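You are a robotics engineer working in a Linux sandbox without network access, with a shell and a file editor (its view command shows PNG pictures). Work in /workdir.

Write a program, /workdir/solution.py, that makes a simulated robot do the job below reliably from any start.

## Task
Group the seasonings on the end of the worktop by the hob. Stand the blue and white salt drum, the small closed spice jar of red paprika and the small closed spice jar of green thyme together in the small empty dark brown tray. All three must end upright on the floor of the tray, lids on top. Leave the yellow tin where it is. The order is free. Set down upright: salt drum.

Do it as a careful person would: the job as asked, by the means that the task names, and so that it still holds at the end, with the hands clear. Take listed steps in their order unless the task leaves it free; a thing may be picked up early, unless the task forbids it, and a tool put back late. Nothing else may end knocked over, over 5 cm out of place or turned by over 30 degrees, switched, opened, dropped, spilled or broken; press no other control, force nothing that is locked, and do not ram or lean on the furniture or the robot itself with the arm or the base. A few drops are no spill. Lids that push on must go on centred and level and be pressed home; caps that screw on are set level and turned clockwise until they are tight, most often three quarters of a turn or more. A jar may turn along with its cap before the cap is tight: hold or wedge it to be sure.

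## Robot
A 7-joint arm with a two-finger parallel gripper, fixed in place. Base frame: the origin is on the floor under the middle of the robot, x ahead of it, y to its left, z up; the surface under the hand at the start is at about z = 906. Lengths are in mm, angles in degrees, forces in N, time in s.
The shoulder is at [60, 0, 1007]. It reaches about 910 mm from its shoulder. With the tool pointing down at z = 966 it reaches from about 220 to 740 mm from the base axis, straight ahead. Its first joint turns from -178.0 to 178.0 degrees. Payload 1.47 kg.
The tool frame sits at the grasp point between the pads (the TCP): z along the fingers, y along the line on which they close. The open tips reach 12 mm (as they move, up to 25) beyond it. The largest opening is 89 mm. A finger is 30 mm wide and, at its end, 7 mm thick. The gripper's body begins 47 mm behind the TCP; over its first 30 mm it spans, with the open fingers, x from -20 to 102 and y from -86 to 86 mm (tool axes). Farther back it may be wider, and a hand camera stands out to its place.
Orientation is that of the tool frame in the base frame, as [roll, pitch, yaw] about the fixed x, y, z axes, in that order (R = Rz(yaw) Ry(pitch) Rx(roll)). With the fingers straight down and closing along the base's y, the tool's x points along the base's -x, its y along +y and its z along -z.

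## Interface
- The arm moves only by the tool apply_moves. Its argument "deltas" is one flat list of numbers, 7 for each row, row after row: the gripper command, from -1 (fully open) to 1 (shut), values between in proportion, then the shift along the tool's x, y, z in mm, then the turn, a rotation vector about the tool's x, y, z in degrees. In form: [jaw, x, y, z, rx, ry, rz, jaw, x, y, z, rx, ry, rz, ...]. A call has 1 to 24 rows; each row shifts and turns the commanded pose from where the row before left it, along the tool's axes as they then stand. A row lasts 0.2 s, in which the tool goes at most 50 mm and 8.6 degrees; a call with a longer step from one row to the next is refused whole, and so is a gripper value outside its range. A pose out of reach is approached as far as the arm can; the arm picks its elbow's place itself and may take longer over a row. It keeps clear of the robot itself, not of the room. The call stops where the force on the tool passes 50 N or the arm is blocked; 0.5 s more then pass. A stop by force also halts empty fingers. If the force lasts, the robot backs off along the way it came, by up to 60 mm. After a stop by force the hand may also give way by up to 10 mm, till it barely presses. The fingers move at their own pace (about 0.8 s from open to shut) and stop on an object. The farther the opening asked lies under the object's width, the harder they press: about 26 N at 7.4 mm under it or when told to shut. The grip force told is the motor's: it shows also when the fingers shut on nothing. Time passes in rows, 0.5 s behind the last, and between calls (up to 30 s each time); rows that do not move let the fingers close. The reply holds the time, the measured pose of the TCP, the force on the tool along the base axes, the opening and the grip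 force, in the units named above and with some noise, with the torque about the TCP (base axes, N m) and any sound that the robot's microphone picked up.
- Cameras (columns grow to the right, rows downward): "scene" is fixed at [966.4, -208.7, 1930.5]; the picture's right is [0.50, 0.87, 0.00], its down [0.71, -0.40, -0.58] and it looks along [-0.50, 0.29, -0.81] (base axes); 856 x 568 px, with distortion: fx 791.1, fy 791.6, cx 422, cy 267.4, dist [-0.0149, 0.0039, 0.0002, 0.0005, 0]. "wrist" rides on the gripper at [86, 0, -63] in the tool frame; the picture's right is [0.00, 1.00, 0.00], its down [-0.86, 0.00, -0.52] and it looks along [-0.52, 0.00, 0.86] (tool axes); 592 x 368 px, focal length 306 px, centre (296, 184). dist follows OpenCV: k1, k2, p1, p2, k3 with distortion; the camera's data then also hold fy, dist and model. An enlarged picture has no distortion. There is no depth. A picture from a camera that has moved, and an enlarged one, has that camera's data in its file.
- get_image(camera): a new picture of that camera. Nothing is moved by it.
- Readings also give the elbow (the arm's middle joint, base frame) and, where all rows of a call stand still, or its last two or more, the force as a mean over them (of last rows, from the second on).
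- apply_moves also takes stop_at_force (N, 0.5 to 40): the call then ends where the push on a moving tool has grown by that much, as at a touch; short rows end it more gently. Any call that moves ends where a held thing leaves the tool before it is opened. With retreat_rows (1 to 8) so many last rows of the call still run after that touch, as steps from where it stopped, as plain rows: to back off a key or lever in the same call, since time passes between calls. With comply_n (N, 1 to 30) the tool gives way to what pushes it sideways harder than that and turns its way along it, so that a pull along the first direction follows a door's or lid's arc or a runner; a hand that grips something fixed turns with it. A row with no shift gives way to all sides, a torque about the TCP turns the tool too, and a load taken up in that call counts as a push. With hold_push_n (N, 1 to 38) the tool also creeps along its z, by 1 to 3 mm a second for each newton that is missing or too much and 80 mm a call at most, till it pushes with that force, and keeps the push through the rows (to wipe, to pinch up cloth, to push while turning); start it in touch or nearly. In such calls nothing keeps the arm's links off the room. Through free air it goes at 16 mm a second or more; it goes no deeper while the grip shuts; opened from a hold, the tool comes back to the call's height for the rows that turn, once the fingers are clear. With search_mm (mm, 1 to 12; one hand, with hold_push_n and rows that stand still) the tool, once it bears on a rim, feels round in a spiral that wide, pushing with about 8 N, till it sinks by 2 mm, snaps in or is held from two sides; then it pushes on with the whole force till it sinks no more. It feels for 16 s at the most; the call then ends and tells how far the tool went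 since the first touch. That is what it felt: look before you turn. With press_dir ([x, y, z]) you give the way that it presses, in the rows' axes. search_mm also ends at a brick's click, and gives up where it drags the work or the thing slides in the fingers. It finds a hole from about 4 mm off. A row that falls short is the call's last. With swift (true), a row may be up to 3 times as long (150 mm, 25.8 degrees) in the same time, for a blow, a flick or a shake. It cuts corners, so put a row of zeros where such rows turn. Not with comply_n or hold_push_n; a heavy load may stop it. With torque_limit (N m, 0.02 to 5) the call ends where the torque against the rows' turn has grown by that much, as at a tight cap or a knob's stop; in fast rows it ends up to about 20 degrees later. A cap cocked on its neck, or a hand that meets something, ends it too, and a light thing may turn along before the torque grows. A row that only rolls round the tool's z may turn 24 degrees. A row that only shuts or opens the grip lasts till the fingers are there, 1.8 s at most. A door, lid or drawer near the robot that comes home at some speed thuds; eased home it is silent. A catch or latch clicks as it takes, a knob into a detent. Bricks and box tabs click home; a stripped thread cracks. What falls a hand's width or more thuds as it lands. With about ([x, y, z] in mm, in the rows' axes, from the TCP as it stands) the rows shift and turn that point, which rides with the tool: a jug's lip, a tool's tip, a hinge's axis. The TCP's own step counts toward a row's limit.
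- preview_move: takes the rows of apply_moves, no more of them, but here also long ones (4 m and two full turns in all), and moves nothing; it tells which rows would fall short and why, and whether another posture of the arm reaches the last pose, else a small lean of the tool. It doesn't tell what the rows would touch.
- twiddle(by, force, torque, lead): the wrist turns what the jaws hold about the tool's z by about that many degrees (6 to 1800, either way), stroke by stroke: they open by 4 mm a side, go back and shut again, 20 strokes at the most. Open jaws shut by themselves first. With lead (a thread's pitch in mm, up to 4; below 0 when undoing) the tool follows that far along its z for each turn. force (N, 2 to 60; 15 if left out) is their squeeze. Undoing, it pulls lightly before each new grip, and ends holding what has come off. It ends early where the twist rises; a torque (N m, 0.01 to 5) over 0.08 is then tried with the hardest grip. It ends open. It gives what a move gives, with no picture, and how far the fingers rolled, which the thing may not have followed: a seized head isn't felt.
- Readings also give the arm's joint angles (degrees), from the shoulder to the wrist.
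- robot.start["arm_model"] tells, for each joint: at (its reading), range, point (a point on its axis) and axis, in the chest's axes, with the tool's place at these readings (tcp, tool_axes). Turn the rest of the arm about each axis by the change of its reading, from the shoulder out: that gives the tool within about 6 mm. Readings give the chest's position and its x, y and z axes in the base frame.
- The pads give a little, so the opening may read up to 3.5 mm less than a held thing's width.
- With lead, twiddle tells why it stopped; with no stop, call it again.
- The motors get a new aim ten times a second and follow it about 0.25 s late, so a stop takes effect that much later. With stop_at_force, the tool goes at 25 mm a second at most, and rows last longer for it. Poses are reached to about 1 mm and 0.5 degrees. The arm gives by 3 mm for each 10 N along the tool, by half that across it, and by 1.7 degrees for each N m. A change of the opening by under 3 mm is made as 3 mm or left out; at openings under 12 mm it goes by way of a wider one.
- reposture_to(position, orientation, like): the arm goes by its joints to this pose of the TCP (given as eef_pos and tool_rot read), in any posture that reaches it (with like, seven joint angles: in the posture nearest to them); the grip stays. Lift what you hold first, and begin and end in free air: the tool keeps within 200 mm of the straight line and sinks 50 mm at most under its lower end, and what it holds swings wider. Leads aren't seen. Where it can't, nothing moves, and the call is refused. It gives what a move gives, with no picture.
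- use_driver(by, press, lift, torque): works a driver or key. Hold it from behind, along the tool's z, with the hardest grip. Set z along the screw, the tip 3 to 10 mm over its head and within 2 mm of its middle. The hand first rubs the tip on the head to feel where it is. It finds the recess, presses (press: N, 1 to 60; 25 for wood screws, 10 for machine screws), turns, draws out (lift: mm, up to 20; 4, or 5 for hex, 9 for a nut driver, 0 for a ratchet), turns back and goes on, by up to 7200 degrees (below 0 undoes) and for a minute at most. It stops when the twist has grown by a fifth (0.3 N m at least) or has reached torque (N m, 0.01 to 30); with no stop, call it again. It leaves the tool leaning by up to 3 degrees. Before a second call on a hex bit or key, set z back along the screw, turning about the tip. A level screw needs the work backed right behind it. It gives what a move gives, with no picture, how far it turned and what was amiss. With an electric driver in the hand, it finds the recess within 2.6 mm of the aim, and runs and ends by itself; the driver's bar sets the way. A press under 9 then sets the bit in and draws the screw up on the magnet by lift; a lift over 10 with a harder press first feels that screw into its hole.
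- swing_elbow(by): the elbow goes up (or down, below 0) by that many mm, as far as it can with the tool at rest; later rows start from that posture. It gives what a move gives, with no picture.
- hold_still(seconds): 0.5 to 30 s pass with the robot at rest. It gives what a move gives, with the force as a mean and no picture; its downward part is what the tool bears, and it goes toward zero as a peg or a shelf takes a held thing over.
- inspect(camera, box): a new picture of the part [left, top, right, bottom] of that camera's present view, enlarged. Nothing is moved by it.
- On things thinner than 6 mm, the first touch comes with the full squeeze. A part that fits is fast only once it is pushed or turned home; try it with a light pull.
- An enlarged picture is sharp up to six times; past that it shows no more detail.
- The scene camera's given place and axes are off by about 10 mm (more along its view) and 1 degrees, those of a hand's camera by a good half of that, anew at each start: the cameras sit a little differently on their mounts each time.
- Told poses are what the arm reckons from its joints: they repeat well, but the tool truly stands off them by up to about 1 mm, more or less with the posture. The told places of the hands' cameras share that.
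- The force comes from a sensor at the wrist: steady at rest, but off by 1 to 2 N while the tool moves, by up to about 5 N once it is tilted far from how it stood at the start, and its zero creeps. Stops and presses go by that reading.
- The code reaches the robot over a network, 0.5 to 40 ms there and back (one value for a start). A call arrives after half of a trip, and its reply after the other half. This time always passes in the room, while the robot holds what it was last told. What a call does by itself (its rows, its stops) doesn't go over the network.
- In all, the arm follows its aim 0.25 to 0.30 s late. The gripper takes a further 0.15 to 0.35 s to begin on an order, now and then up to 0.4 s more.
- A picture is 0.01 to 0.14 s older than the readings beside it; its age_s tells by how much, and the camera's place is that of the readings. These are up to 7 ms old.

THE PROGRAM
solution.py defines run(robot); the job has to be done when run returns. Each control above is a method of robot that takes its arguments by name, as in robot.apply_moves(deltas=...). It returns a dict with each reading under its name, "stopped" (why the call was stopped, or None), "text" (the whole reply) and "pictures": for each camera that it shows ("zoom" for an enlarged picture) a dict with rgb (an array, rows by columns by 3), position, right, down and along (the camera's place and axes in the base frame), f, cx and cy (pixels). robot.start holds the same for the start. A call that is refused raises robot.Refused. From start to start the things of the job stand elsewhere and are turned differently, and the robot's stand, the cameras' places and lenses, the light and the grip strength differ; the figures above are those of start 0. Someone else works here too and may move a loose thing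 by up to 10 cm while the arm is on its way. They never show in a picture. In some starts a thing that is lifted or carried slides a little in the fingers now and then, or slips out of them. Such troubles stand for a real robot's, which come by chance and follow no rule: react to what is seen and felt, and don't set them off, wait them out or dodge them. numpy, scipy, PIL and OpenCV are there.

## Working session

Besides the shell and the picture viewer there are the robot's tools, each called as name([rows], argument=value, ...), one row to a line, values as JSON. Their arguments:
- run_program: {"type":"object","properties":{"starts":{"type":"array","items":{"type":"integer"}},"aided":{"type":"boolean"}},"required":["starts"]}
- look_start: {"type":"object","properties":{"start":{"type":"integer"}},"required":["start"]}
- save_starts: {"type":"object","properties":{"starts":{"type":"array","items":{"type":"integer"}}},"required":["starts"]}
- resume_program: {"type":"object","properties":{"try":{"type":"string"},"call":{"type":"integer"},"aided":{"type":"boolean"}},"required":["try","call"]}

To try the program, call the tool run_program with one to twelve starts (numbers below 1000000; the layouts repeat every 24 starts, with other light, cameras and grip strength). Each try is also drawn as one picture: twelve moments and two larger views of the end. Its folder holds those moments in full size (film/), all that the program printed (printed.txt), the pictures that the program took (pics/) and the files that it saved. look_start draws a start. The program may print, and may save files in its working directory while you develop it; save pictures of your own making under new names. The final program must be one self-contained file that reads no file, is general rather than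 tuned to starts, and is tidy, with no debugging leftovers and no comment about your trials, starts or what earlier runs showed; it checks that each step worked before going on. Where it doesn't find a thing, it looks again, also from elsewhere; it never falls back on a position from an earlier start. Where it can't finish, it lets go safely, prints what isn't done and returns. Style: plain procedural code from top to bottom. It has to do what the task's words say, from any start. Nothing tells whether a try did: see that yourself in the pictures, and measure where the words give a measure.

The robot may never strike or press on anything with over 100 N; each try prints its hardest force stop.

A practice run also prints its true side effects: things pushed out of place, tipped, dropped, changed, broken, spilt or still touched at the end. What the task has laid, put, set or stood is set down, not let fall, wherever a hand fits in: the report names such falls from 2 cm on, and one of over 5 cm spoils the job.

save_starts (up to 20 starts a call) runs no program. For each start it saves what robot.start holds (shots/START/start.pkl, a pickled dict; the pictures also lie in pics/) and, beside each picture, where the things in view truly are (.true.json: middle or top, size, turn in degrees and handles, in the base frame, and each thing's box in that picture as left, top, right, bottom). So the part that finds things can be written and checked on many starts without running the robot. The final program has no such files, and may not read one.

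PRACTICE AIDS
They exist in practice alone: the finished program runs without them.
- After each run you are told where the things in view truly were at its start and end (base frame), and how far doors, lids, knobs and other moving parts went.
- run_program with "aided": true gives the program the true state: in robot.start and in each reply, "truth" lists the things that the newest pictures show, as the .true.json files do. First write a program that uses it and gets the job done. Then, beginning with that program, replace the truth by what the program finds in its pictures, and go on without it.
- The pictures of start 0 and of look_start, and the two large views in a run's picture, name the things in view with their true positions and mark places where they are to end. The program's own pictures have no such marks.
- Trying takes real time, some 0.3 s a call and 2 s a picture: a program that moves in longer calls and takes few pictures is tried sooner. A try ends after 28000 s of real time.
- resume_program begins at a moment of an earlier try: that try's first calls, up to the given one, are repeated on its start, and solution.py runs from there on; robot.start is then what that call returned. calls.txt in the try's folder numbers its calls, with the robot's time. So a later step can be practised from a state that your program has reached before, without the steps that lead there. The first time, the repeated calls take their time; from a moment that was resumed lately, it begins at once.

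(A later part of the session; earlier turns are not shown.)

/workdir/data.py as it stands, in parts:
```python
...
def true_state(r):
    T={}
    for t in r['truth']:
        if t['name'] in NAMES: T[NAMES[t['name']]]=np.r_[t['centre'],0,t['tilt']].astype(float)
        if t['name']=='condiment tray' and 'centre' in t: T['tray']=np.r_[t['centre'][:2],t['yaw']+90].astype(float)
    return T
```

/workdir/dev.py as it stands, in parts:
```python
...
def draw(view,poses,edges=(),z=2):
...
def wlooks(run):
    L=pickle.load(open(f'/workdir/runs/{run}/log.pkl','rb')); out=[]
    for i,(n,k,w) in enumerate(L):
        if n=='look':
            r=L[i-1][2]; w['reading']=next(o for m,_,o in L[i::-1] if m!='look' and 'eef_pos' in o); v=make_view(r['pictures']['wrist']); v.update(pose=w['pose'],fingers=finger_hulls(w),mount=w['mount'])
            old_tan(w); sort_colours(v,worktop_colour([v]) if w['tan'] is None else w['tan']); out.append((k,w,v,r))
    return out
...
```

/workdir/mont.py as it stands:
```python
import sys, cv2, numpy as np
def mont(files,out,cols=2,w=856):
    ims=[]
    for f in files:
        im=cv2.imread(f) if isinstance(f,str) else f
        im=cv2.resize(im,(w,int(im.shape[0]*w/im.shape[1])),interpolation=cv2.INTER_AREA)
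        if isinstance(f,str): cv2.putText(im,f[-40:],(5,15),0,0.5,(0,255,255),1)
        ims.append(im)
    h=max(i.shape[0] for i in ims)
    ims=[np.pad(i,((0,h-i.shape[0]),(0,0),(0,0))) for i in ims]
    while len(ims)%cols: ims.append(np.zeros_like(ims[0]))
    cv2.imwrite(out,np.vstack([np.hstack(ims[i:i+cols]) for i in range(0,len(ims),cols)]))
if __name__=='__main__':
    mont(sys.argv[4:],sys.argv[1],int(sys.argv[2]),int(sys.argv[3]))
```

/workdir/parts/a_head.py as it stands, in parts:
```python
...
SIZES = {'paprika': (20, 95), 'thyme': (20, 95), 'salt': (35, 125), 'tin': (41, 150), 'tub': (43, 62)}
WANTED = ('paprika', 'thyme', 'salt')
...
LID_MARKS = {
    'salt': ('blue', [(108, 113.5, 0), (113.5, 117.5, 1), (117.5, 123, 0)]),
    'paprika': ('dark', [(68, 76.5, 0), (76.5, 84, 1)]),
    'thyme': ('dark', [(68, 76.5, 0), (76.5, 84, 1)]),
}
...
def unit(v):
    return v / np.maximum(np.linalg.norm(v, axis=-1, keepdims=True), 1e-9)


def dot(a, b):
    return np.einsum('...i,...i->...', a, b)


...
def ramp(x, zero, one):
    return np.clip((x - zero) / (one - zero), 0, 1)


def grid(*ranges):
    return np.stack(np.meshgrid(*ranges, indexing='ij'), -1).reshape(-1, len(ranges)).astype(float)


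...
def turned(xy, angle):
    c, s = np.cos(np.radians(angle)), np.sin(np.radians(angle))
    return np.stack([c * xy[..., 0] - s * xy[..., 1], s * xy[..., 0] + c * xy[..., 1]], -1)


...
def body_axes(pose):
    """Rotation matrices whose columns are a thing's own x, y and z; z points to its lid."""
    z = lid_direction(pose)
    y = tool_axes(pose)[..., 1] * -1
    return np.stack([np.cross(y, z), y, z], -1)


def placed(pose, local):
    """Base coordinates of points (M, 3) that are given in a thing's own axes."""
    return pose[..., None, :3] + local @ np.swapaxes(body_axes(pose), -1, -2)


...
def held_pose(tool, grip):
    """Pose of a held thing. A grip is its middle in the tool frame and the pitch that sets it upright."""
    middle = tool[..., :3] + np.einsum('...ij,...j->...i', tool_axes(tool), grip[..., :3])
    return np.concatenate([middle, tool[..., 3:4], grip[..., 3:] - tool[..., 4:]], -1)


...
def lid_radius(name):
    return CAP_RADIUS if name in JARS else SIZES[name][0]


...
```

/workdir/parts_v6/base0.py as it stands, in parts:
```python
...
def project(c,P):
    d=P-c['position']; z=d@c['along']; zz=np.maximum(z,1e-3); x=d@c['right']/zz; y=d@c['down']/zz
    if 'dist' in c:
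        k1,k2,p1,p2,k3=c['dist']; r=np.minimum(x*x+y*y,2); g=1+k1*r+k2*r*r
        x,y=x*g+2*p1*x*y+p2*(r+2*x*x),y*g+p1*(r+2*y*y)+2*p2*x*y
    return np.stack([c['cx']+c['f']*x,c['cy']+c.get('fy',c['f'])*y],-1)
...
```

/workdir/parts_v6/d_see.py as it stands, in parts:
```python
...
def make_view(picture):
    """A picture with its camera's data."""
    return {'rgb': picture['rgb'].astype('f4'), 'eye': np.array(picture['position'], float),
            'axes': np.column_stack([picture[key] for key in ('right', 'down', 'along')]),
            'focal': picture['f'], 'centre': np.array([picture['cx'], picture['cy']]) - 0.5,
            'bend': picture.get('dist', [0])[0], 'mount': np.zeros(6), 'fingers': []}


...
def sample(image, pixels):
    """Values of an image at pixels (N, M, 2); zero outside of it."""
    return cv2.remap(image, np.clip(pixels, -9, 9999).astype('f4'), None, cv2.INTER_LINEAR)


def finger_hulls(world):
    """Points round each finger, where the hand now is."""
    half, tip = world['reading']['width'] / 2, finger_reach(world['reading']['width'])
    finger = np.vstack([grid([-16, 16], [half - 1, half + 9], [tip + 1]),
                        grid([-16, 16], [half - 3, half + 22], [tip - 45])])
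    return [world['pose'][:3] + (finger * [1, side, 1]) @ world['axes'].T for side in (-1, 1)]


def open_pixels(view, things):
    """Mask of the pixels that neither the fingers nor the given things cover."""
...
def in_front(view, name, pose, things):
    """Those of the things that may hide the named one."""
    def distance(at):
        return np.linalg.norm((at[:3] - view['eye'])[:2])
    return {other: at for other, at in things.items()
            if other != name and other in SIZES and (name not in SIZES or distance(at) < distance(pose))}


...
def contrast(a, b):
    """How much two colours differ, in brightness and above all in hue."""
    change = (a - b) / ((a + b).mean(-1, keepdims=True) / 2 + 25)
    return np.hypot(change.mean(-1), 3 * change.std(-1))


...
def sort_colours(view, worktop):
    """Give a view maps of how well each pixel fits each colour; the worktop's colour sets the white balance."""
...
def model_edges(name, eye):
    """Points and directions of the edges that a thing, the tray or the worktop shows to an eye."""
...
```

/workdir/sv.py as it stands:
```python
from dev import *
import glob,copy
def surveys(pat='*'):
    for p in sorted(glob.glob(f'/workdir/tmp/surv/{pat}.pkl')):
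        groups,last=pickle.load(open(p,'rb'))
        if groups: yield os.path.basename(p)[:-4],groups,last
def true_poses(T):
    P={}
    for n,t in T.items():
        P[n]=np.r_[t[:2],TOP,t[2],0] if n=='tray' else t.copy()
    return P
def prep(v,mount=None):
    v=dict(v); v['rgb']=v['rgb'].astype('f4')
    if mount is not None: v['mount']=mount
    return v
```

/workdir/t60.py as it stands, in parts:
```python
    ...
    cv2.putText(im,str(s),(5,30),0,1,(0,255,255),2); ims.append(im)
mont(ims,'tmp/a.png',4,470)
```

```bash
cd /workdir && cat t51.py; sed -n 40,80p dev.py; cat data.py | head -60; ls runs | sed 's/_start.*//' | uniq -c | tr '\n' ' '; du -sh runs
```

```text
# slide measure over all logs, optionally with spoiled pictures: python t51.py part mode
from sv import *
part=int(sys.argv[1]); mode=sys.argv[2]; pat=sys.argv[3] if len(sys.argv)>3 else '*'
def spoil(rgb,P,rng):
    x=rgb*P['gain']
    if P['blur']: x=cv2.GaussianBlur(x.astype('f4'),(0,0),P['blur'])
    return np.clip(x+rng.normal(0,P['noise'],x.shape),0,255).round().astype('f4')
n_all=n_bad=0
for k,(run,groups,last) in enumerate(surveys(pat)):
    if k%2!=part: continue
    rng=np.random.default_rng(k+100*len(mode))
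    P={'gain':np.ones(3),'blur':0,'noise':0}
    if 'c' in mode: a=rng.choice([-1,1])*rng.uniform(.1,.2); P['gain']=np.exp([a+rng.normal(0,.04),0,-a+rng.normal(0,.04)])
    if 'e' in mode: P['gain']=P['gain']*np.exp(rng.choice([-.5,.2]))
    if 'b' in mode: P['blur']=rng.uniform(.6,1.0); P['noise']=rng.uniform(2,4)
    V=[prep(x[2]) for x in groups[0][:4]]
    for v in V: v['rgb']=spoil(v['rgb'],P,rng)
    tan=worktop_colour(V,last['worktop'])
    for i,(kk,w,v,r) in enumerate(wlooks(run)):
        if w['held'] and r.get('truth'):
            T=true_state(r); n=w['held']
            if n not in T: continue
            e=held_pose(w['pose'],w['grip'])[:3]-T[n][:3]
            v['rgb']=spoil(v['rgb'],P,rng); sort_colours(v,tan); m=measure_slide(w,v); n_all+=1
            if abs(m-e[2])>5 and -8<e[2]:
                n_bad+=1; print(run,f'{i:2d}',n[:4],w['grip'].round(),w['reading']['width'],f'true {e[2]:3.0f} : {m:3.0f}',np.log(P['gain']).round(2))
print(n_bad,'of',n_all)
    cv2.polylines(im,[np.array([P(from_frame(w['tray'],TRAY_HALF*k)) for k in([1,1],[1,-1],[-1,-1],[-1,1])])],True,(0,60,120),2)
    for n,p in w['things'].items(): cv2.circle(im,P(p),SIZES[n][0],C[n],-1)
    for n,r in routes:
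        cv2.polylines(im,[np.array([P(p) for p in r])],False,C[n],2)
        for p in r: cv2.line(im,P(p),P(p[:2]+turned(np.array([30.,0]),p[3])),(0,0,0),1)
    cv2.putText(im,title,(5,25),0,.8,(0,0,0),2); return im
def wlooks(run):
    L=pickle.load(open(f'/workdir/runs/{run}/log.pkl','rb')); out=[]
    for i,(n,k,w) in enumerate(L):
        if n=='look':
            r=L[i-1][2]; w['reading']=next(o for m,_,o in L[i::-1] if m!='look' and 'eef_pos' in o); v=make_view(r['pictures']['wrist']); v.update(pose=w['pose'],fingers=finger_hulls(w),mount=w['mount'])
            old_tan(w); sort_colours(v,worktop_colour([v]) if w['tan'] is None else w['tan']); out.append((k,w,v,r))
    return out
def label(v,t):
    im=(255*(v['rgb'][...,::-1]/255)**0.7).astype('u1'); cv2.putText(im,t,(5,22),0,.7,(0,255,255),2); return im

def old_tan(w):
    if 'tan' not in w:
        t=w['tint']
        if t is None: w['tan']=None
        else:
            c=np.exp([t[0],0,-t[1]]); w['tan']=c*np.exp(t[2])/c.mean()-8
import pickle,glob,os,numpy as np
from showlog import looks
NAMES={'blue salt drum':'salt','paprika spice jar':'paprika','thyme spice jar':'thyme','yellow chicory tin':'tin','white coarse salt tub':'tub'}
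RUNS=['004_start0','005_start1','005_start3','005_start4','005_start5','004_start6','005_start7','004_start8','005_start9','005_start10','005_start11','005_start12','005_start13']
def true_state(r):
    T={}
    for t in r['truth']:
        if t['name'] in NAMES: T[NAMES[t['name']]]=np.r_[t['centre'],0,t['tilt']].astype(float)
        if t['name']=='condiment tray' and 'centre' in t: T['tray']=np.r_[t['centre'][:2],t['yaw']+90].astype(float)
    return T
      1 003       3 004      10 005       2 007       8 008       6 009      12 010      12 011       6 012      12 013      12 017      12 018      12 019 4.0G	runs
```

```bash
cd /workdir && cat > t61.py <<'E'
# dataset of held looks: true in-hand offset
from dev import *
import glob
D=[]
for run in sorted(os.path.basename(p) for p in glob.glob('runs/01[0-9]_*')):
    try: W=wlooks(run)
    except Exception as e: print(run,e); continue
    hold=0; prev=None
    for i,(k,w,v,r) in enumerate(W):
        if w['held'] and r.get('truth'):
            T=true_state(r); n=w['held']
            if prev is None: hold+=1; j=0
            prev=n
            if n not in T: continue
            loc=w['axes'].T@(T[n][:3]-w['pose'][:3])
            pic=r['pictures']['wrist']
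            D.append(dict(run=run,i=i,hold=hold,j=j,k=k,name=n,loc=loc,tilt=T[n][4],w={a:b for a,b in w.items()},pic={a:b for a,b in pic.items()},true=T[n]))
            D[-1]['w']['reading']={a:b for a,b in w['reading'].items() if a not in('pictures','truth','arm_model')}
            D[-1]['pic']['rgb']=cv2.imencode('.png',pic['rgb'])[1]
            j+=1
        else: prev=None
pickle.dump(D,open('tmp/held.pkl','wb')); print(len(D))
E
time python t61.py; ls -la tmp/held.pkl
```

```text
010_start102 [Errno 2] No such file or directory: '/workdir/runs/010_start102/log.pkl'
010_start104 [Errno 2] No such file or directory: '/workdir/runs/010_start104/log.pkl'
010_start113 [Errno 2] No such file or directory: '/workdir/runs/010_start113/log.pkl'
011_start126 [Errno 2] No such file or directory: '/workdir/runs/011_start126/log.pkl'
1571
-rw-r--r-- 1 agent agent 453448277 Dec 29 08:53 tmp/held.pkl
real	2m15.742s
user	2m10.844s
sys	0m3.956s
```

```bash
cd /workdir && cat > t62.py <<'E'
from dev import *
D=pickle.load(open('tmp/held.pkl','rb'))
import itertools
H=[list(g) for k,g in itertools.groupby(D,lambda d:(d['run'],d['hold']))]
print(len(H))
for n in WANTED:
    hs=[h for h in H if h[0]['name']==n]; c=0
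    for h in hs:
        g=h[0]['w']['grip']
        ev=[d for d in h if abs(d['loc'][0]-g[0])>5 or abs(d['loc'][2]-g[2])>4 or d['tilt']>3]
        if ev:
            c+=1; print(h[0]['run'][:3],h[0]['run'][9:],n[:3],g[[0,2,3]].round().astype(int).tolist(),'|',' '.join(f"{d['i']}:{d['loc'][0]-g[0]:.0f},{d['loc'][2]-g[2]:.0f},{d['tilt']:.0f}" for d in ([ev[0],ev[-1]] if len(ev)>1 else ev)),ev[-1]['k'],'bel',(ev[-1]['w']['grip']-g)[[0,2]].round(), 'w',ev[-1]['w']['width'])
    print(n,c,'of',len(hs))
E
python t62.py
```

```text
251
010 105 pap [-1, 17, 0] | 8:2,41,2 9:2,41,1 put_back bel [ 0. 40.] w 35.5
011 123 pap [0, 18, 0] | 8:-0,31,0 9:-0,31,0 put_back bel [ 0. 37.] w 35.8
011 128 pap [0, 18, 0] | 8:-0,25,1 9:-0,24,1 put_back bel [ 0. 37.] w 37.6
012 154 pap [3, 29, -22] | 38:3,-0,90 40:3,-0,5 carry bel [0. 0.] w 40.1
012 154 pap [0, 17, 0] | 45:3,41,0 46:3,41,0 put_back bel [-0. 41.] w 35.1
013 132 pap [0, 17, 0] | 8:-0,36,1 9:-0,35,1 put_back bel [ 0. 36.] w 35.5
013 132 pap [0, 18, 0] | 17:1,16,0 25:2,15,0 carry bel [ 0. 15.] w 40.1
013 153 pap [0, 18, 0] | 13:-0,5,0 14:-0,6,0 carry bel [0. 5.] w 39.5
017 158 pap [1, 17, 0] | 8:-0,32,1 9:-0,32,1 put_back bel [ 0. 32.] w 35.6
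017 2408 pap [0, 17, 0] | 8:1,31,1 9:1,31,1 put_back bel [ 0. 31.] w 35.6
017 2460 pap [0, 17, 0] | 14:-0,5,0 16:-0,5,1 carry bel [0. 5.] w 39.6
018 170 pap [-4, 17, 12] | 8:-4,22,0 9:-4,22,0 put_back bel [-6. 27.] w 38.1
018 171 pap [0, 18, 0] | 9:-8,40,11 10:-8,40,11 put_back bel [ 0. 30.] w 37.3
018 174 pap [0, 18, 0] | 10:-4,19,13 12:-4,19,13 put_back bel [0. 6.] w 39.2
019 192 pap [0, 17, 0] | 8:-0,30,1 9:-0,30,1 put_back bel [-0. 29.] w 35.6
019 197 pap [0, 18, 0] | 8:-0,41,1 9:-0,41,1 put_back bel [-0. 42.] w 35.2
019 199 pap [0, 17, 0] | 8:2,40,0 9:2,40,0 put_back bel [-0. 41.] w 35.7
paprika 17 of 86
010 106 thy [-2, 8, 12] | 21:13,45,6 22:13,45,6 put_back bel [-8. 37.] w 36.0
010 109 thy [-1, 8, 12] | 19:-5,33,1 20:-5,33,1 put_back bel [-7. 34.] w 38.4
010 111 thy [-2, 7, 12] | 17:-9,38,0 18:-9,38,0 put_back bel [-8. 37.] w 36.1
011 123 thy [-2, 7, 17] | 31:-2,4,0 32:-2,4,0 carry bel [-1.  4.] w 39.7
011 124 thy [-2, 8, 12] | 19:-7,31,1 20:-7,31,1 put_back bel [-6. 30.] w 39.4
011 129 thy [-2, 7, 12] | 23:-1,6,0 30:-1,10,0 carry bel [-2. 10.] w 39.7
012 152 thy [-1, 11, 52] | 14:0,2,90 17:-1,2,21 carry bel [0. 0.] w 39.6
012 155 thy [12, 34, -32] | 14:-1,2,83 15:-1,3,54 carry bel [2. 3.] w 39.5
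012 155 thy [-1, 7, 12] | 36:-0,9,0 37:-0,8,0 carry bel [-2.  9.] w 39.5
013 132 thy [-2, 8, 12] | 30:-7,28,1 31:-7,28,1 put_back bel [-6. 28.] w 39.5
017 2425 thy [-1, 7, 12] | 18:-3,15,0 19:-3,15,0 put_back bel [-3. 16.] w 40.1
018 179 thy [0, 17, 0] | 18:-1,40,4 19:-2,40,4 put_back bel [ 0. 39.] w 36.4
018 183 thy [-2, 8, 12] | 18:-1,5,1 23:-2,7,1 carry bel [-1.  5.] w 39.6
019 175 thy [-1, 7, 12] | 20:-11,42,0 21:-11,42,0 put_back bel [-9. 41.] w 35.5
019 192 thy [-2, 8, 12] | 28:-7,27,1 29:-7,27,1 put_back bel [-6. 29.] w 39.6
019 195 thy [-2, 6, 17] | 17:-5,22,1 18:-5,22,1 put_back bel [-7. 23.] w 39.7
019 197 thy [-2, 7, 12] | 28:-4,20,0 29:-4,20,1 put_back bel [-4. 21.] w 39.6
019 197 thy [-2, 8, 12] | 37:-7,26,1 38:-6,26,1 put_back bel [-5. 25.] w 40.0
019 197 thy [-2, 8, 12] | 46:-4,18,0 47:-3,18,0 put_back bel [-4. 18.] w 39.6
thyme 19 of 87
010 108 sal [0, 23, 0] | 30:1,9,0 35:1,11,0 carry bel [-0.  8.] w 67.3
010 112 sal [0, 23, 0] | 32:2,4,0 33:2,4,0 put_back bel [-0. 36.] w 67.7
011 120 sal [1, 23, 0] | 30:1,5,0 35:1,4,0 carry bel [0. 4.] w 67.7
011 123 sal [-10, 30, 17] | 40:0,3,4 42:-1,2,6 carry bel [0. 0.] w 67.5
011 124 sal [0, 22, 0] | 41:1,6,0 46:0,6,0 carry bel [0. 4.] w 67.1
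011 125 sal [1, 22, 0] | 30:2,4,0 35:1,5,1 carry bel [-0.  3.] w 67.5
011 136 sal [0, 23, 0] | 47:1,4,1 carry bel [0. 0.] w 67.2
012 145 sal [0, 23, 0] | 36:2,4,1 37:1,4,0 carry bel [0. 4.] w 67.6
012 149 sal [0, 22, 0] | 36:-1,4,0 41:-1,4,0 carry bel [-0.  4.] w 67.6
012 154 sal [0, 23, 0] | 75:2,4,0 79:2,4,1 carry bel [-0.  3.] w 68.0
013 133 sal [0, 22, 0] | 35:-0,5,0 39:1,5,0 carry bel [0. 4.] w 67.5
013 137 sal [0, 22, 0] | 30:-1,41,2 31:-0,41,2 put_back bel [ 0. 37.] w 69.6
013 137 sal [0, 22, 0] | 40:2,6,0 45:2,7,0 carry bel [-0.  6.] w 68.0
013 148 sal [0, 22, 0] | 37:16,43,7 38:16,43,7 put_back bel [ 0. 46.] w 69.6
017 2425 sal [0, 23, 0] | 39:-2,12,0 44:-2,12,0 carry bel [ 0. 10.] w 67.3
017 2440 sal [0, 23, 0] | 38:14,43,1 39:14,43,1 put_back bel [ 0. 43.] w 69.6
018 171 sal [-9, 31, 17] | 37:-12,34,2 38:-13,34,2 put_back bel [-11.  35.] w 69.1
018 177 sal [-6, 31, 12] | 38:-0,3,6 41:-0,2,5 carry bel [0. 0.] w 67.2
018 180 sal [1, 23, 0] | 34:1,4,0 carry bel [0. 0.] w 67.2
018 183 sal [-10, 32, 17] | 34:-2,-0,4 35:-2,-0,4 carry bel [0. 0.] w 67.2
018 2410 sal [0, 22, 0] | 34:1,4,0 carry bel [0. 4.] w 68.1
019 180 sal [0, 22, 0] | 32:1,4,0 33:1,5,1 carry bel [0. 3.] w 67.2
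019 192 sal [0, 22, 0] | 48:-5,19,8 52:-13,23,1 put_back bel [-0.  9.] w 68.4
019 193 sal [-1, 22, 0] | 31:10,42,0 32:10,42,0 put_back bel [ 0. 42.] w 69.2
019 193 sal [0, 23, 0] | 40:1,4,0 41:1,4,0 carry bel [0. 4.] w 67.5
019 197 sal [0, 22, 0] | 70:2,4,0 carry bel [0. 3.] w 68.0
019 199 sal [-7, 32, 12] | 39:4,3,7 44:3,3,10 carry bel [0. 0.] w 67.2
salt 27 of 78
```

```bash
cd /workdir && cat > hd.py <<'E'
from dev import *
import itertools
D=pickle.load(open('/workdir/tmp/held.pkl','rb'))
def get(d):
    w=dict(d['w']); w['things']=dict(w['things']); w['grip']=w['grip'].copy()
    v=make_view({**d['pic'],'rgb':cv2.imdecode(d['pic']['rgb'],1)}); v.update(pose=w['pose'],fingers=finger_hulls(w),mount=w['mount']); sort_colours(v,w['tan']); return w,v
def find(run,i): return next(d for d in D if d['run']==run and d['i']==i)
E
cat > t63.py <<'E'
from hd import *
ims=[]
for a in sys.argv[1:]:
    r,s,i=a.split(':'); d=find(f'{r}_start{s}',int(i)); w,v=get(d)
    im=draw(v,{d['name']:held_pose(w['pose'],w['grip'])},z=1); cv2.putText(im,a+f" {d['tilt']:.0f}",(5,22),0,.7,(0,255,255),2); ims.append(im)
while len(ims)%3: ims.append(0*ims[0])
cv2.imwrite('tmp/a.png',np.vstack([np.hstack(ims[i:i+3]) for i in range(0,len(ims),3)]))
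E
python t63.py 019:199:38 019:199:39 019:199:44 019:192:47 019:192:48 019:192:51 018:174:9 018:174:10 018:171:9
```

```text
(no output)
```

View /workdir/tmp/a.png

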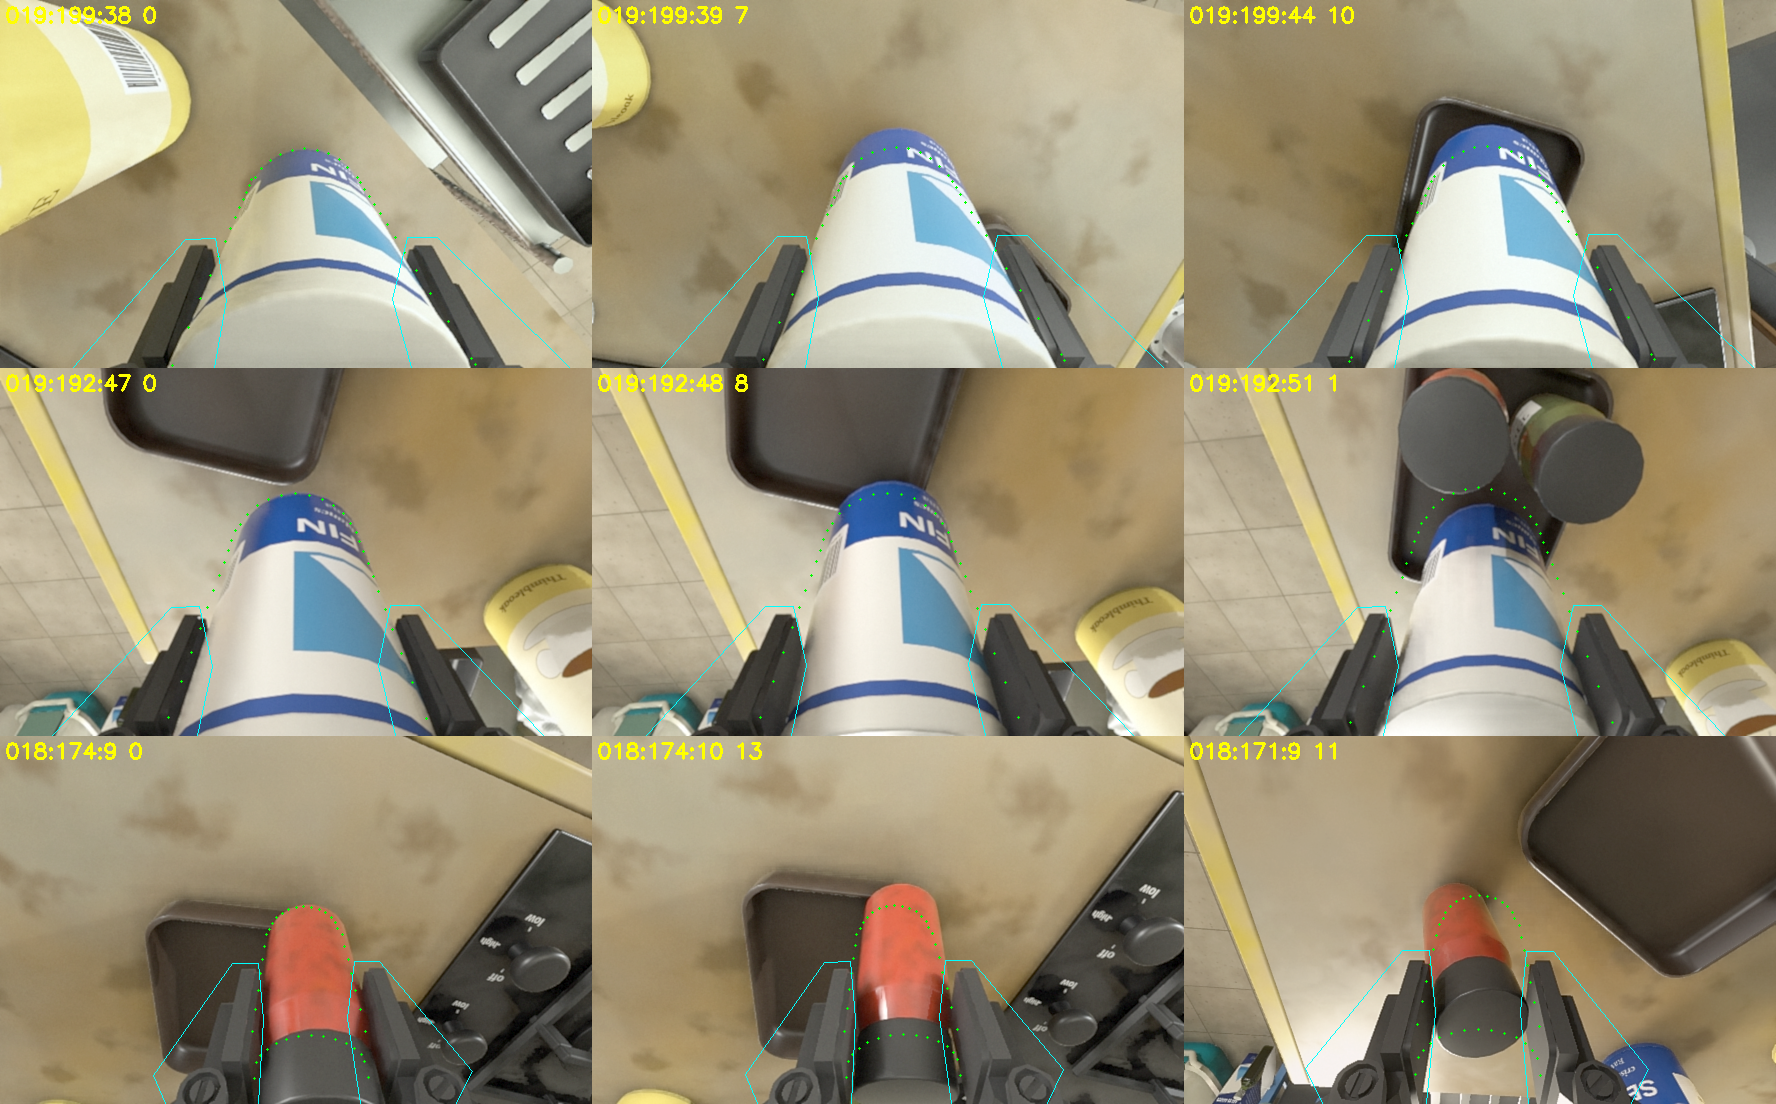

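```bash
cd /workdir && cat > grip1.py <<'E'
def load_match(world, view, grips, play):
    """How well the held thing's outline and the bands under its lid show where each grip puts them."""
    name = world['held']
    height, (colour, bands) = SIZES[name][1], LID_MARKS[name]
    pose, poses = held_pose(world['pose'], grips.mean(0)), held_pose(np.tile(world['pose'], (len(grips), 1)), grips)
    eye = (view['eye'] - pose[:3]) @ body_axes(pose)
    things = in_front(view, name, pose, world['things'])
    outline = model_edges(name, eye)[0]
    image = np.dstack([cv2.GaussianBlur(view['rgb'], (0, 0), 0.8), open_pixels(view, things)])
    inner, outer = (sample(image, project(view, placed(poses, outline + step * unit(outline * [1, 1, 0])))) for step in (-play, play))
    seen = inner[..., 3] * outer[..., 3]
    edge = dot(ramp(contrast(inner[..., :3], outer[..., :3]), 0.05, 0.3), seen) / (seen.sum(1) + 3)
    mask = open_pixels({**view, 'fingers': []}, things)
    image = np.dstack([view['colours'][colour] * mask, mask])
    match = 1
    for low, high, shows in bands:
        angle, level = grid(np.arange(-30, 31, 15), low + (high - low) * np.array([0.15, 0.5, 0.85])).T
        points = np.c_[turned(unit(eye[:2]) * lid_radius(name), angle), level - height / 2]
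        marked, seen = sample(image, project(view, placed(poses, points))).sum(1).T
        share = (marked + 0.5) / (seen + 1)
        match = match * (share if shows else 1 - share)
    return edge, match

def measure_grip(world, view):
    g0=world['grip']
    steps=grid(np.arange(-18,19,2),[0],np.arange(-6,49,2),np.arange(-15,16,3))
    grips=g0+steps
    e,m=np.hstack([load_match(world,view,g,1.6) for g in [grips]])
    s=e+0.6*m-0.002*np.abs(steps).sum(1)
    best=grips[s.argmax()]
    near=grid(np.arange(-3,3.1,1),[-1.5,0,1.5],np.arange(-4,4.1,1),np.arange(-4,4.1,1))
    e,m=load_match(world,view,best+near,0.8)
    s=e+0.6*m
    wt=np.exp((s-s.max())/0.03)
    return best+wt@near/wt.sum(), e[s.argmax()], m[s.argmax()]
E
cat > t64.py <<'E'
from hd import *
exec(open(sys.argv[1]).read())
part=int(sys.argv[2]); out=[]
H=[list(g) for k,g in itertools.groupby(D,lambda d:(d['run'],d['hold']))]
for hi,h in enumerate(H):
    if hi%2!=part: continue
    g=h[0]['w']['grip']; prev=None
    for d in h:
        ev=abs(d['loc'][0]-g[0])>5 or abs(d['loc'][2]-g[2])>4 or d['tilt']>3
        key=np.r_[d['loc'],d['tilt']]
        if not (d['j']==0 or d is h[-1] or np.abs(key-prev).max()>2): continue
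        prev=key
        w,v=get(d); w['grip']=g.copy(); t0=time.process_time(); r=measure_grip(w,v)
        out.append(dict(run=d['run'],i=d['i'],name=d['name'],g=g,loc=d['loc'],tilt=d['tilt'],r=r,pitch=w['pose'][4],dt=time.process_time()-t0,width=w['width']))
pickle.dump(out,open(f'tmp/g{part}.pkl','wb'))
E
cat > t65.py <<'E'
import pickle,numpy as np,sys
O=sum((pickle.load(open(f'tmp/g{p}.pkl','rb')) for p in (0,1)),[]); O.sort(key=lambda o:(o['name'],o['run'],o['i']))
for n in ('paprika','thyme','salt'):
    E=[]
    for o in O:
        if o['name']!=n: continue
        g=o['r'][0]; e=np.r_[(g[:3]-o['loc'])[[0,2]],abs(g[3]-o['pitch'])-o['tilt']]; E.append(e)
        if (np.abs(e)>[4,5,4]).any(): print(o['run'][:3]+':'+o['run'][9:]+':'+str(o['i']),n[:3],o['g'][[0,2,3]].round().astype(int).tolist(),'true',(o['loc']-o['g'][:3])[[0,2]].round(),o['tilt'],'est',(g-o['g']).round(),np.round(o['r'][1:],2))
    E=np.array(E); print(n,len(E),'median',np.median(E,0).round(1),'p90',np.percentile(np.abs(E),90,0).round(1))
print(np.mean([o['dt'] for o in O]))
E
(OMP_NUM_THREADS=1 python t64.py grip1.py 0 & OMP_NUM_THREADS=1 python t64.py grip1.py 1; wait); python t65.py
```

```text
010:106:8 pap [-1, 17, 0] true [2. 1.] 0.0 est [-3.  0.  5. -2.] [0.88 0.91]
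010:106:15 pap [-1, 17, 0] true [1. 0.] 0.0 est [-3.  1.  5. -2.] [0.9  0.82]
010:110:8 pap [0, 18, 0] true [2. 0.] 0.0 est [-2.  0.  3. -0.] [0.88 0.94]
011:120:16 pap [0, 17, 0] true [2. 0.] 0.0 est [-2.  0.  3. -0.] [0.9  0.93]
011:122:8 pap [-4, 17, 12] true [ 1. -0.] 0.0 est [-6. -1.  6. -2.] [0.8  0.88]
011:122:12 pap [-4, 17, 12] true [1. 1.] 0.0 est [-6. -1.  5. -2.] [0.9  0.94]
012:144:8 pap [0, 17, 0] true [1. 0.] 0.0 est [-5. -1.  6. -2.] [0.88 0.93]
012:154:38 pap [3, 29, -22] true [ 3. -0.] 90.0 est [ 4.  0. -5.  1.] [0.9  0.93]
012:154:39 pap [3, 29, -22] true [2. 0.] 48.0 est [ 2. -0. -4.  0.] [0.86 0.94]
012:154:40 pap [3, 29, -22] true [ 3. -0.] 5.0 est [ 1. -0. -3.  0.] [0.82 0.94]
012:154:54 pap [0, 17, 0] true [2. 1.] 0.0 est [-2. -0.  4.  0.] [0.79 0.94]
013:133:18 pap [0, 17, 0] true [2. 0.] 0.0 est [-5. -0.  7. -2.] [0.82 0.94]
013:148:12 pap [-4, 17, 12] true [2. 1.] 0.0 est [-7. -1.  7. -2.] [0.78 0.92]
013:148:18 pap [-4, 17, 12] true [2. 1.] 1.0 est [-8. -1.  8. -3.] [0.9  0.94]
013:153:13 pap [0, 18, 0] true [-0.  5.] 0.0 est [-5. -0. 11. -2.] [0.9  0.94]
017:133:8 pap [0, 18, 0] true [ 2. -0.] 0.0 est [-3. -0.  3.  0.] [0.85 0.91]
017:158:8 pap [1, 17, 0] true [-0. 32.] 1.0 est [ 4.  0. 20.  6.] [0.8 0.9]
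017:158:9 pap [1, 17, 0] true [-0. 32.] 1.0 est [ 4.  0. 21.  6.] [0.79 0.92]
017:2410:8 pap [0, 17, 0] true [2. 1.] 0.0 est [-2.  1.  2.  0.] [0.87 0.94]
017:2460:9 pap [0, 17, 0] true [-1.  0.] 0.0 est [-5. -1.  5. -1.] [0.89 0.94]
018:171:9 pap [0, 18, 0] true [-8. 40.] 11.0 est [-7. -0. 41. -2.] [0.44 0.94]
018:171:10 pap [0, 18, 0] true [-8. 40.] 11.0 est [-7. -0. 41. -2.] [0.45 0.92]
018:172:8 pap [-4, 18, 12] true [0. 0.] 0.0 est [-7.  0.  6. -2.] [0.78 0.94]
018:172:14 pap [-4, 18, 12] true [1. 1.] 0.0 est [-7.  1.  7. -2.] [0.9  0.94]
018:174:8 pap [0, 18, 0] true [-1.  0.] 0.0 est [ 4.  1. -6.  3.] [0.89 0.94]
018:174:10 pap [0, 18, 0] true [-4. 19.] 13.0 est [ 8.  1.  2. -4.] [0.74 0.94]
018:174:12 pap [0, 18, 0] true [-4. 19.] 13.0 est [ 3.  1.  8. -5.] [0.9  0.91]
018:2410:8 pap [0, 18, 0] true [2. 0.] 1.0 est [-2.  0.  3.  0.] [0.84 0.94]
019:192:8 pap [0, 17, 0] true [-0. 30.] 1.0 est [ 2.  1. 25.  3.] [0.63 0.9 ]
019:195:8 pap [-1, 17, 0] true [ 2. -0.] 0.0 est [-7. -1. 10. -3.] [0.84 0.91]
019:195:12 pap [-1, 17, 0] true [ 2. -0.] 0.0 est [-5. -1.  6. -2.] [0.89 0.94]
019:196:8 pap [-3, 18, 12] true [1. 1.] 1.0 est [-8.  0.  7. -2.] [0.79 0.83]
019:197:17 pap [0, 17, 0] true [ 1. -0.] 0.0 est [-4. -0.  4. -1.] [0.83 0.94]
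paprika 178 median [-1.5  0.8  0.2] p90 [4.5 4.7 2. ]
010:105:28 thy [-1, 7, 12] true [0. 1.] 1.0 est [-7.  1.  3.  3.] [0.64 0.94]
010:106:30 thy [0, 8, -12] true [ 1. -0.] 1.0 est [-4. -1.  4. -2.] [0.76 0.35]
010:107:19 thy [0, 8, -12] true [-0.  1.] 0.0 est [ 5. -1. -6.  8.] [0.58 0.82]
010:107:23 thy [0, 8, -12] true [1. 0.] 0.0 est [-12.   1.   3.  10.] [0.65 0.47]
010:108:20 thy [-4, 17, 12] true [ 0. -0.] 0.0 est [-10.   0.  10.  -3.] [0.7  0.94]
010:109:19 thy [-1, 8, 12] true [-5. 33.] 1.0 est [-9. -0. 32.  4.] [0.69 0.92]
010:110:26 thy [7, 17, -22] true [-0. -1.] 0.0 est [ 0.  1. -3.  7.] [0.63 0.86]
010:111:26 thy [-2, 7, 12] true [0. 0.] 0.0 est [-8. -1.  7. -3.] [0.59 0.94]
010:111:32 thy [-2, 7, 12] true [ 1. -0.] 1.0 est [-7. -1.  7. -3.] [0.73 0.93]
010:112:20 thy [-2, 7, 12] true [-1. -0.] 0.0 est [ 3. -1. -3.  2.] [0.59 0.76]
011:122:25 thy [-1, 7, 12] true [2. 1.] 1.0 est [-7. -1.  7. -4.] [0.73 0.89]
011:123:28 thy [-2, 7, 17] true [-2.  4.] 0.0 est [ 3. -1. -3.  4.] [0.63 0.9 ]
011:125:19 thy [-2, 8, 12] true [-0.  0.] 0.0 est [-15.   1.  15.  -5.] [0.7  0.83]
011:125:25 thy [-2, 8, 12] true [0. 0.] 0.0 est [-14.   1.  13.  -5.] [0.72 0.76]
011:127:24 thy [-2, 7, 12] true [-0. -0.] 0.0 est [-9.  1.  9. -3.] [0.61 0.89]
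011:128:27 thy [-2, 8, 12] true [0. 1.] 0.0 est [ 3.  0. -7.  6.] [0.73 0.94]
012:144:21 thy [-1, 7, 12] true [ 0. -0.] 1.0 est [-10.  -1.   9.  -3.] [0.66 0.94]
012:149:31 thy [-2, 7, 12] true [-1. -1.] 1.0 est [ 6. -1. -6.  3.] [0.71 0.9 ]
012:152:14 thy [-1, 11, 52] true [0. 2.] 90.0 est [-5.  0. -6. 17.] [0.83 0.8 ]
012:152:15 thy [-1, 11, 52] true [-0.  2.] 64.0 est [-0.  1. -5.  8.] [0.77 0.16]
012:152:16 thy [-1, 11, 52] true [-1.  1.] 38.0 est [-4.  1. -5. 13.] [0.83 0.24]
012:152:17 thy [-1, 11, 52] true [-1.  2.] 21.0 est [-6.  1. -6. 17.] [0.84 0.79]
012:152:18 thy [-1, 11, 52] true [0. 2.] 3.0 est [-6. -0. -6. 17.] [0.84 0.85]
012:152:33 thy [-1, 7, 12] true [ 0. -0.] 0.0 est [-10.  -0.  10.  -3.] [0.48 0.94]
012:154:66 thy [-2, 7, 12] true [ 1. -0.] 1.0 est [ 4.  1. -6.  2.] [0.73 0.85]
012:155:14 thy [12, 34, -32] true [-1.  2.] 83.0 est [-6. -0. 11. -1.] [0.61 0.93]
012:155:15 thy [12, 34, -32] true [-1.  3.] 54.0 est [ 2.  0. -5. 11.] [0.5  0.88]
012:155:36 thy [-1, 7, 12] true [-0.  9.] 0.0 est [ 5. -0.  0.  2.] [0.8  0.94]
012:155:37 thy [-1, 7, 12] true [-0.  8.] 0.0 est [ 4. -0. -0.  4.] [0.76 0.94]
013:132:30 thy [-2, 8, 12] true [-7. 28.] 1.0 est [ 7. -1. 10.  6.] [0.44 0.89]
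013:132:31 thy [-2, 8, 12] true [-7. 28.] 1.0 est [ 7. -1.  9.  7.] [0.47 0.87]
013:132:39 thy [-2, 8, 12] true [-0. -0.] 0.0 est [-16.  -1.  15.  -6.] [0.67 0.94]
013:137:25 thy [-2, 7, 12] true [1. 0.] 0.0 est [-6. -0.  7. -2.] [0.77 0.94]
013:146:25 thy [-1, 7, 12] true [-1. -1.] 1.0 est [-9. -0. 10. -6.] [0.73 0.93]
013:148:23 thy [-2, 7, 12] true [2. 1.] 0.0 est [-2. -0.  2.  0.] [0.41 0.94]
013:148:31 thy [-2, 7, 12] true [3. 1.] 0.0 est [-2. -0.  2. -0.] [0.72 0.94]
013:150:16 thy [-1, 7, 12] true [-0. -0.] 0.0 est [-2.  1. -3.  4.] [0.6  0.92]
017:133:28 thy [-1, 8, 12] true [ 1. -0.] 0.0 est [-6. -0.  7. -2.] [0.82 0.93]
017:158:29 thy [-3, 7, 17] true [ 0. -0.] 0.0 est [-4. -0.  4. -0.] [0.53 0.94]
017:2410:20 thy [-2, 7, 12] true [2. 0.] 0.0 est [-1.  1. -3.  7.] [0.66 0.93]
017:2425:18 thy [-1, 7, 12] true [-3. 15.] 0.0 est [-2.  0. 11.  5.] [0.64 0.92]
017:2425:19 thy [-1, 7, 12] true [-3. 15.] 0.0 est [-2.  1. 10.  5.] [0.64 0.89]
017:2440:32 thy [-1, 7, 12] true [-1. -0.] 0.0 est [-17.  -1.  19.  -6.] [0.62 0.94]
017:2460:23 thy [-3, 17, 12] true [-0.  4.] 0.0 est [ 2. -1. -3.  2.] [0.74 0.92]
017:2460:26 thy [-3, 17, 12] true [-1.  3.] 0.0 est [ 3. -0. -4.  3.] [0.83 0.91]
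018:170:34 thy [-2, 7, 12] true [-1. -0.] 0.0 est [-9.  1. 10. -5.] [0.67 0.94]
018:174:20 thy [-2, 7, 12] true [-0. -0.] 0.0 est [-7. -0.  6. -2.] [0.69 0.62]
018:179:18 thy [0, 17, 0] true [-1. 40.] 4.0 est [-10.   1.  40.  12.] [0.49 0.93]
018:179:19 thy [0, 17, 0] true [-2. 40.] 4.0 est [-9.  1. 40. 12.] [0.49 0.93]
018:179:27 thy [0, 17, 0] true [0. 0.] 0.0 est [-5.  1.  4. -2.] [0.77 0.89]
018:180:22 thy [-4, 17, 12] true [1. 0.] 0.0 est [-4. -1.  4. -1.] [0.63 0.94]
018:183:17 thy [-2, 8, 12] true [1. 0.] 0.0 est [-11.  -1.   9.  -4.] [0.72 0.81]
018:183:18 thy [-2, 8, 12] true [-1.  5.] 1.0 est [-7. -0.  4.  4.] [0.63 0.87]
018:183:20 thy [-2, 8, 12] true [-2.  7.] 1.0 est [-6. -0.  6.  3.] [0.67 0.92]
018:198:16 thy [-1, 7, 12] true [-1. -0.] 0.0 est [-10.   1.   8.  -1.] [0.6  0.94]
019:175:21 thy [-1, 7, 12] true [-11.  42.] 0.0 est [-4.  1. 34.  2.] [0.42 0.87]
019:175:33 thy [-2, 7, 12] true [-0. -0.] 0.0 est [ 5.  1. -4.  3.] [0.82 0.92]
019:180:20 thy [-4, 17, 12] true [1. 0.] 1.0 est [-12.   0.  14.  -3.] [0.61 0.94]
019:194:25 thy [-2, 7, 12] true [-0. -0.] 0.0 est [-5. -0.  5. -3.] [0.77 0.78]
019:195:17 thy [-2, 6, 17] true [-5. 22.] 1.0 est [10. -1. -0.  6.] [0.51 0.79]
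019:195:18 thy [-2, 6, 17] true [-5. 22.] 1.0 est [10. -1. -1.  6.] [0.51 0.76]
019:195:26 thy [-2, 7, 12] true [2. 0.] 0.0 est [-3. -1.  3. -0.] [0.69 0.77]
019:197:28 thy [-2, 7, 12] true [-4. 20.] 0.0 est [-15.   1.  23.  10.] [0.48 0.9 ]
019:197:29 thy [-2, 7, 12] true [-4. 20.] 1.0 est [ 2.  1.  3. 15.] [0.53 0.93]
019:197:37 thy [-2, 8, 12] true [-7. 26.] 1.0 est [-15.   1.  35.   0.] [0.46 0.92]
019:197:38 thy [-2, 8, 12] true [-6. 26.] 1.0 est [-9.  1. 19. 12.] [0.56 0.88]
019:197:46 thy [-2, 8, 12] true [-4. 18.] 0.0 est [-3.  1.  6. 14.] [0.56 0.91]
019:197:47 thy [-2, 8, 12] true [-3. 18.] 0.0 est [-3.  1.  6. 14.] [0.56 0.91]
019:197:55 thy [-2, 7, 12] true [-1.  0.] 0.0 est [-10.   1.   9.  -3.] [0.7 0.9]
019:197:61 thy [-2, 7, 12] true [-0.  0.] 0.0 est [-17.  -0.  15.  -6.] [0.7  0.84]
019:217:18 thy [-2, 7, 12] true [ 0. -0.] 1.0 est [ 7. -0. -7.  4.] [0.76 0.9 ]
019:247:25 thy [-2, 8, 12] true [1. 1.] 0.0 est [-5. -0.  7. -2.] [0.81 0.93]
thyme 187 median [-1.3  0.9  0.8] p90 [9.  9.3 6. ]
010:107:28 sal [0, 23, 0] true [-0.  2.] 0.0 est [-5. -1.  7. -2.] [0.73 0.9 ]
011:120:35 sal [1, 23, 0] true [1. 4.] 0.0 est [-3.  1.  7. -1.] [0.71 0.46]
011:121:37 sal [0, 23, 0] true [1. 3.] 0.0 est [-3. -0.  7. -2.] [0.88 0.89]
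011:124:41 sal [0, 22, 0] true [1. 6.] 0.0 est [-5.  0. 11. -4.] [0.76 0.84]
011:125:30 sal [1, 22, 0] true [2. 4.] 0.0 est [-6.  1. 12. -3.] [0.85 0.91]
011:127:33 sal [-7, 31, 12] true [0. 0.] 0.0 est [-5.  1.  7. -2.] [0.73 0.56]
011:127:39 sal [-7, 31, 12] true [ 0. -0.] 0.0 est [-6.  0.  8. -2.] [0.73 0.6 ]
011:134:30 sal [-13, 30, 22] true [-1. -0.] 0.0 est [-9. -0. 11. -2.] [0.68 0.69]
011:134:36 sal [-13, 30, 22] true [-0. -0.] 0.0 est [-6. -1.  9. -2.] [0.89 0.66]
012:144:30 sal [0, 23, 0] true [-1.  1.] 1.0 est [-4. -1.  7. -2.] [0.67 0.81]
012:154:75 sal [0, 23, 0] true [2. 4.] 0.0 est [-5. -1.  9. -2.] [0.77 0.85]
012:154:80 sal [0, 23, 0] true [2. 4.] 0.0 est [-5. -0. 10. -2.] [0.75 0.87]
013:132:49 sal [0, 23, 0] true [1. 2.] 0.0 est [-1.  1. -5.  6.] [0.78 0.76]
013:132:54 sal [0, 23, 0] true [1. 2.] 0.0 est [-4.  1.  6. -2.] [0.89 0.85]
013:137:30 sal [0, 22, 0] true [-1. 41.] 2.0 est [-7.  1. 43.  2.] [0.54 0.68]
013:137:31 sal [0, 22, 0] true [-0. 41.] 2.0 est [-6.  1. 43.  2.] [0.53 0.71]
013:137:39 sal [0, 22, 0] true [2. 2.] 0.0 est [-4. -1.  9. -2.] [0.72 0.91]
013:137:40 sal [0, 22, 0] true [2. 6.] 0.0 est [-4. -1. 13. -2.] [0.7  0.91]
013:137:45 sal [0, 22, 0] true [2. 7.] 0.0 est [-0. -1. -1.  6.] [0.74 0.87]
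013:146:30 sal [-7, 31, 12] true [-1. -0.] 0.0 est [-5. -1.  7. -2.] [0.58 0.68]
013:148:36 sal [0, 22, 0] true [3. 4.] 0.0 est [-5. -0.  9. -3.] [0.76 0.88]
013:148:46 sal [0, 23, 0] true [1. 3.] 0.0 est [-7. -1. 12. -5.] [0.68 0.89]
013:148:51 sal [0, 23, 0] true [1. 3.] 0.0 est [-7. -1. 11. -4.] [0.72 0.89]
013:150:29 sal [-25, 34, 37] true [-0. -0.] 0.0 est [-5.  0.  5.  2.] [0.73 0.03]
013:150:36 sal [-25, 34, 37] true [ 0. -0.] 0.0 est [-2.  0.  6. -1.] [0.73 0.03]
013:151:29 sal [-6, 31, 12] true [0. 1.] 0.0 est [-5.  0.  7. -2.] [0.66 0.68]
013:151:35 sal [-6, 31, 12] true [1. 0.] 0.0 est [-5. -1.  7. -2.] [0.82 0.74]
017:133:33 sal [0, 23, 0] true [2. 2.] 0.0 est [-6. -0. 11. -3.] [0.76 0.87]
017:133:38 sal [0, 23, 0] true [1. 2.] 0.0 est [-4.  0.  8. -2.] [0.89 0.79]
017:158:39 sal [-12, 30, 22] true [1. 0.] 0.0 est [-5.  1. 10.  0.] [0.87 0.22]
017:159:28 sal [-10, 31, 17] true [-2.  0.] 0.0 est [-4.  1.  5. -1.] [0.7  0.61]
017:2408:39 sal [-1, 22, 0] true [1. 2.] 0.0 est [-4.  1.  8. -2.] [0.69 0.85]
017:2410:29 sal [0, 22, 0] true [1. 2.] 0.0 est [-3.  0.  6. -2.] [0.76 0.46]
017:2425:39 sal [0, 23, 0] true [-2. 12.] 0.0 est [-6.  1. 17. -2.] [0.68 0.9 ]
017:2440:47 sal [0, 23, 0] true [-1.  1.] 0.0 est [-4. -1.  6. -1.] [0.83 0.89]
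017:2449:34 sal [-1, 23, 0] true [-1.  2.] 1.0 est [-5. -0.  9. -2.] [0.71 0.85]
017:2453:32 sal [0, 23, 0] true [1. 2.] 0.0 est [-3. -0.  7. -2.] [0.77 0.91]
017:2460:33 sal [0, 22, 0] true [0. 3.] 0.0 est [-7. -1.  1.  4.] [0.68 0.88]
017:2460:38 sal [0, 22, 0] true [1. 3.] 0.0 est [-6. -0. -2.  7.] [0.78 0.83]
018:170:39 sal [-6, 31, 12] true [-1. -0.] 0.0 est [-3.  0.  5. -2.] [0.74 0.71]
018:170:45 sal [-6, 31, 12] true [-1.  0.] 0.0 est [-6. -1.  9. -2.] [0.75 0.78]
018:171:37 sal [-9, 31, 17] true [-12.  34.] 2.0 est [-9.  1. 22.  2.] [0.71 0.16]
018:171:38 sal [-9, 31, 17] true [-13.  34.] 2.0 est [-9.  1. 22.  2.] [0.72 0.16]
018:173:30 sal [0, 23, 0] true [1. 1.] 0.0 est [-3. -1.  4. -2.] [0.83 0.72]
018:174:32 sal [-26, 34, 37] true [-1. -0.] 0.0 est [-7. -0. 11. -0.] [0.66 0.03]
018:174:39 sal [-26, 34, 37] true [-1. -0.] 0.0 est [-4. -0.  6.  0.] [0.73 0.03]
018:177:35 sal [-6, 31, 12] true [0. 1.] 0.0 est [-5. -1.  6. -2.] [0.64 0.7 ]
018:183:28 sal [-10, 32, 17] true [-0. -1.] 0.0 est [-5. -1.  7. -2.] [0.61 0.67]
018:198:29 sal [-26, 34, 37] true [-2.  0.] 0.0 est [-5.  0.  9. -1.] [0.71 0.03]
018:198:32 sal [-26, 34, 37] true [-5.  3.] 1.0 est [-7.  0.  9. -0.] [0.74 0.03]
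018:198:36 sal [-26, 34, 37] true [-4.  3.] 1.0 est [-6.  0. 10. -0.] [0.75 0.03]
018:2410:29 sal [0, 22, 0] true [2. 4.] 1.0 est [-3.  0.  7. -1.] [0.85 0.76]
018:2410:34 sal [0, 22, 0] true [1. 4.] 0.0 est [ 1.  1. -4.  6.] [0.66 0.7 ]
019:180:30 sal [0, 22, 0] true [1. 4.] 0.0 est [-3. -0.  8. -2.] [0.75 0.91]
019:192:48 sal [0, 22, 0] true [-5. 19.] 8.0 est [-11.   1.  26. -11.] [0.67 0.9 ]
019:192:49 sal [0, 22, 0] true [-13.  20.] 1.0 est [-19.   1.  27.  -4.] [0.57 0.91]
019:192:51 sal [0, 22, 0] true [-14.  24.] 1.0 est [-18.   0.   6.  15.] [0.49 0.72]
019:192:52 sal [0, 22, 0] true [-13.  23.] 1.0 est [-20.   1.  23.   3.] [0.61 0.9 ]
019:194:30 sal [-7, 31, 12] true [1. 0.] 0.0 est [-6. -1.  7. -2.] [0.54 0.76]
019:197:66 sal [0, 22, 0] true [2. 3.] 0.0 est [-6. -1. 11. -3.] [0.84 0.8 ]
019:197:71 sal [0, 22, 0] true [2. 4.] 0.0 est [-3. -0.  7. -1.] [0.76 0.83]
019:199:38 sal [-7, 32, 12] true [ 0. -0.] 0.0 est [-4. -0.  6. -1.] [0.73 0.79]
019:223:30 sal [-7, 32, 12] true [2. 1.] 0.0 est [-2.  0.  3. -1.] [0.83 0.77]
019:247:36 sal [-7, 32, 12] true [1. 1.] 0.0 est [-2.  0.  6. -1.] [0.89 0.76]
salt 172 median [-2.8  2.6  0.9] p90 [5.9 7.6 2.5]
0.16909874423091245
```

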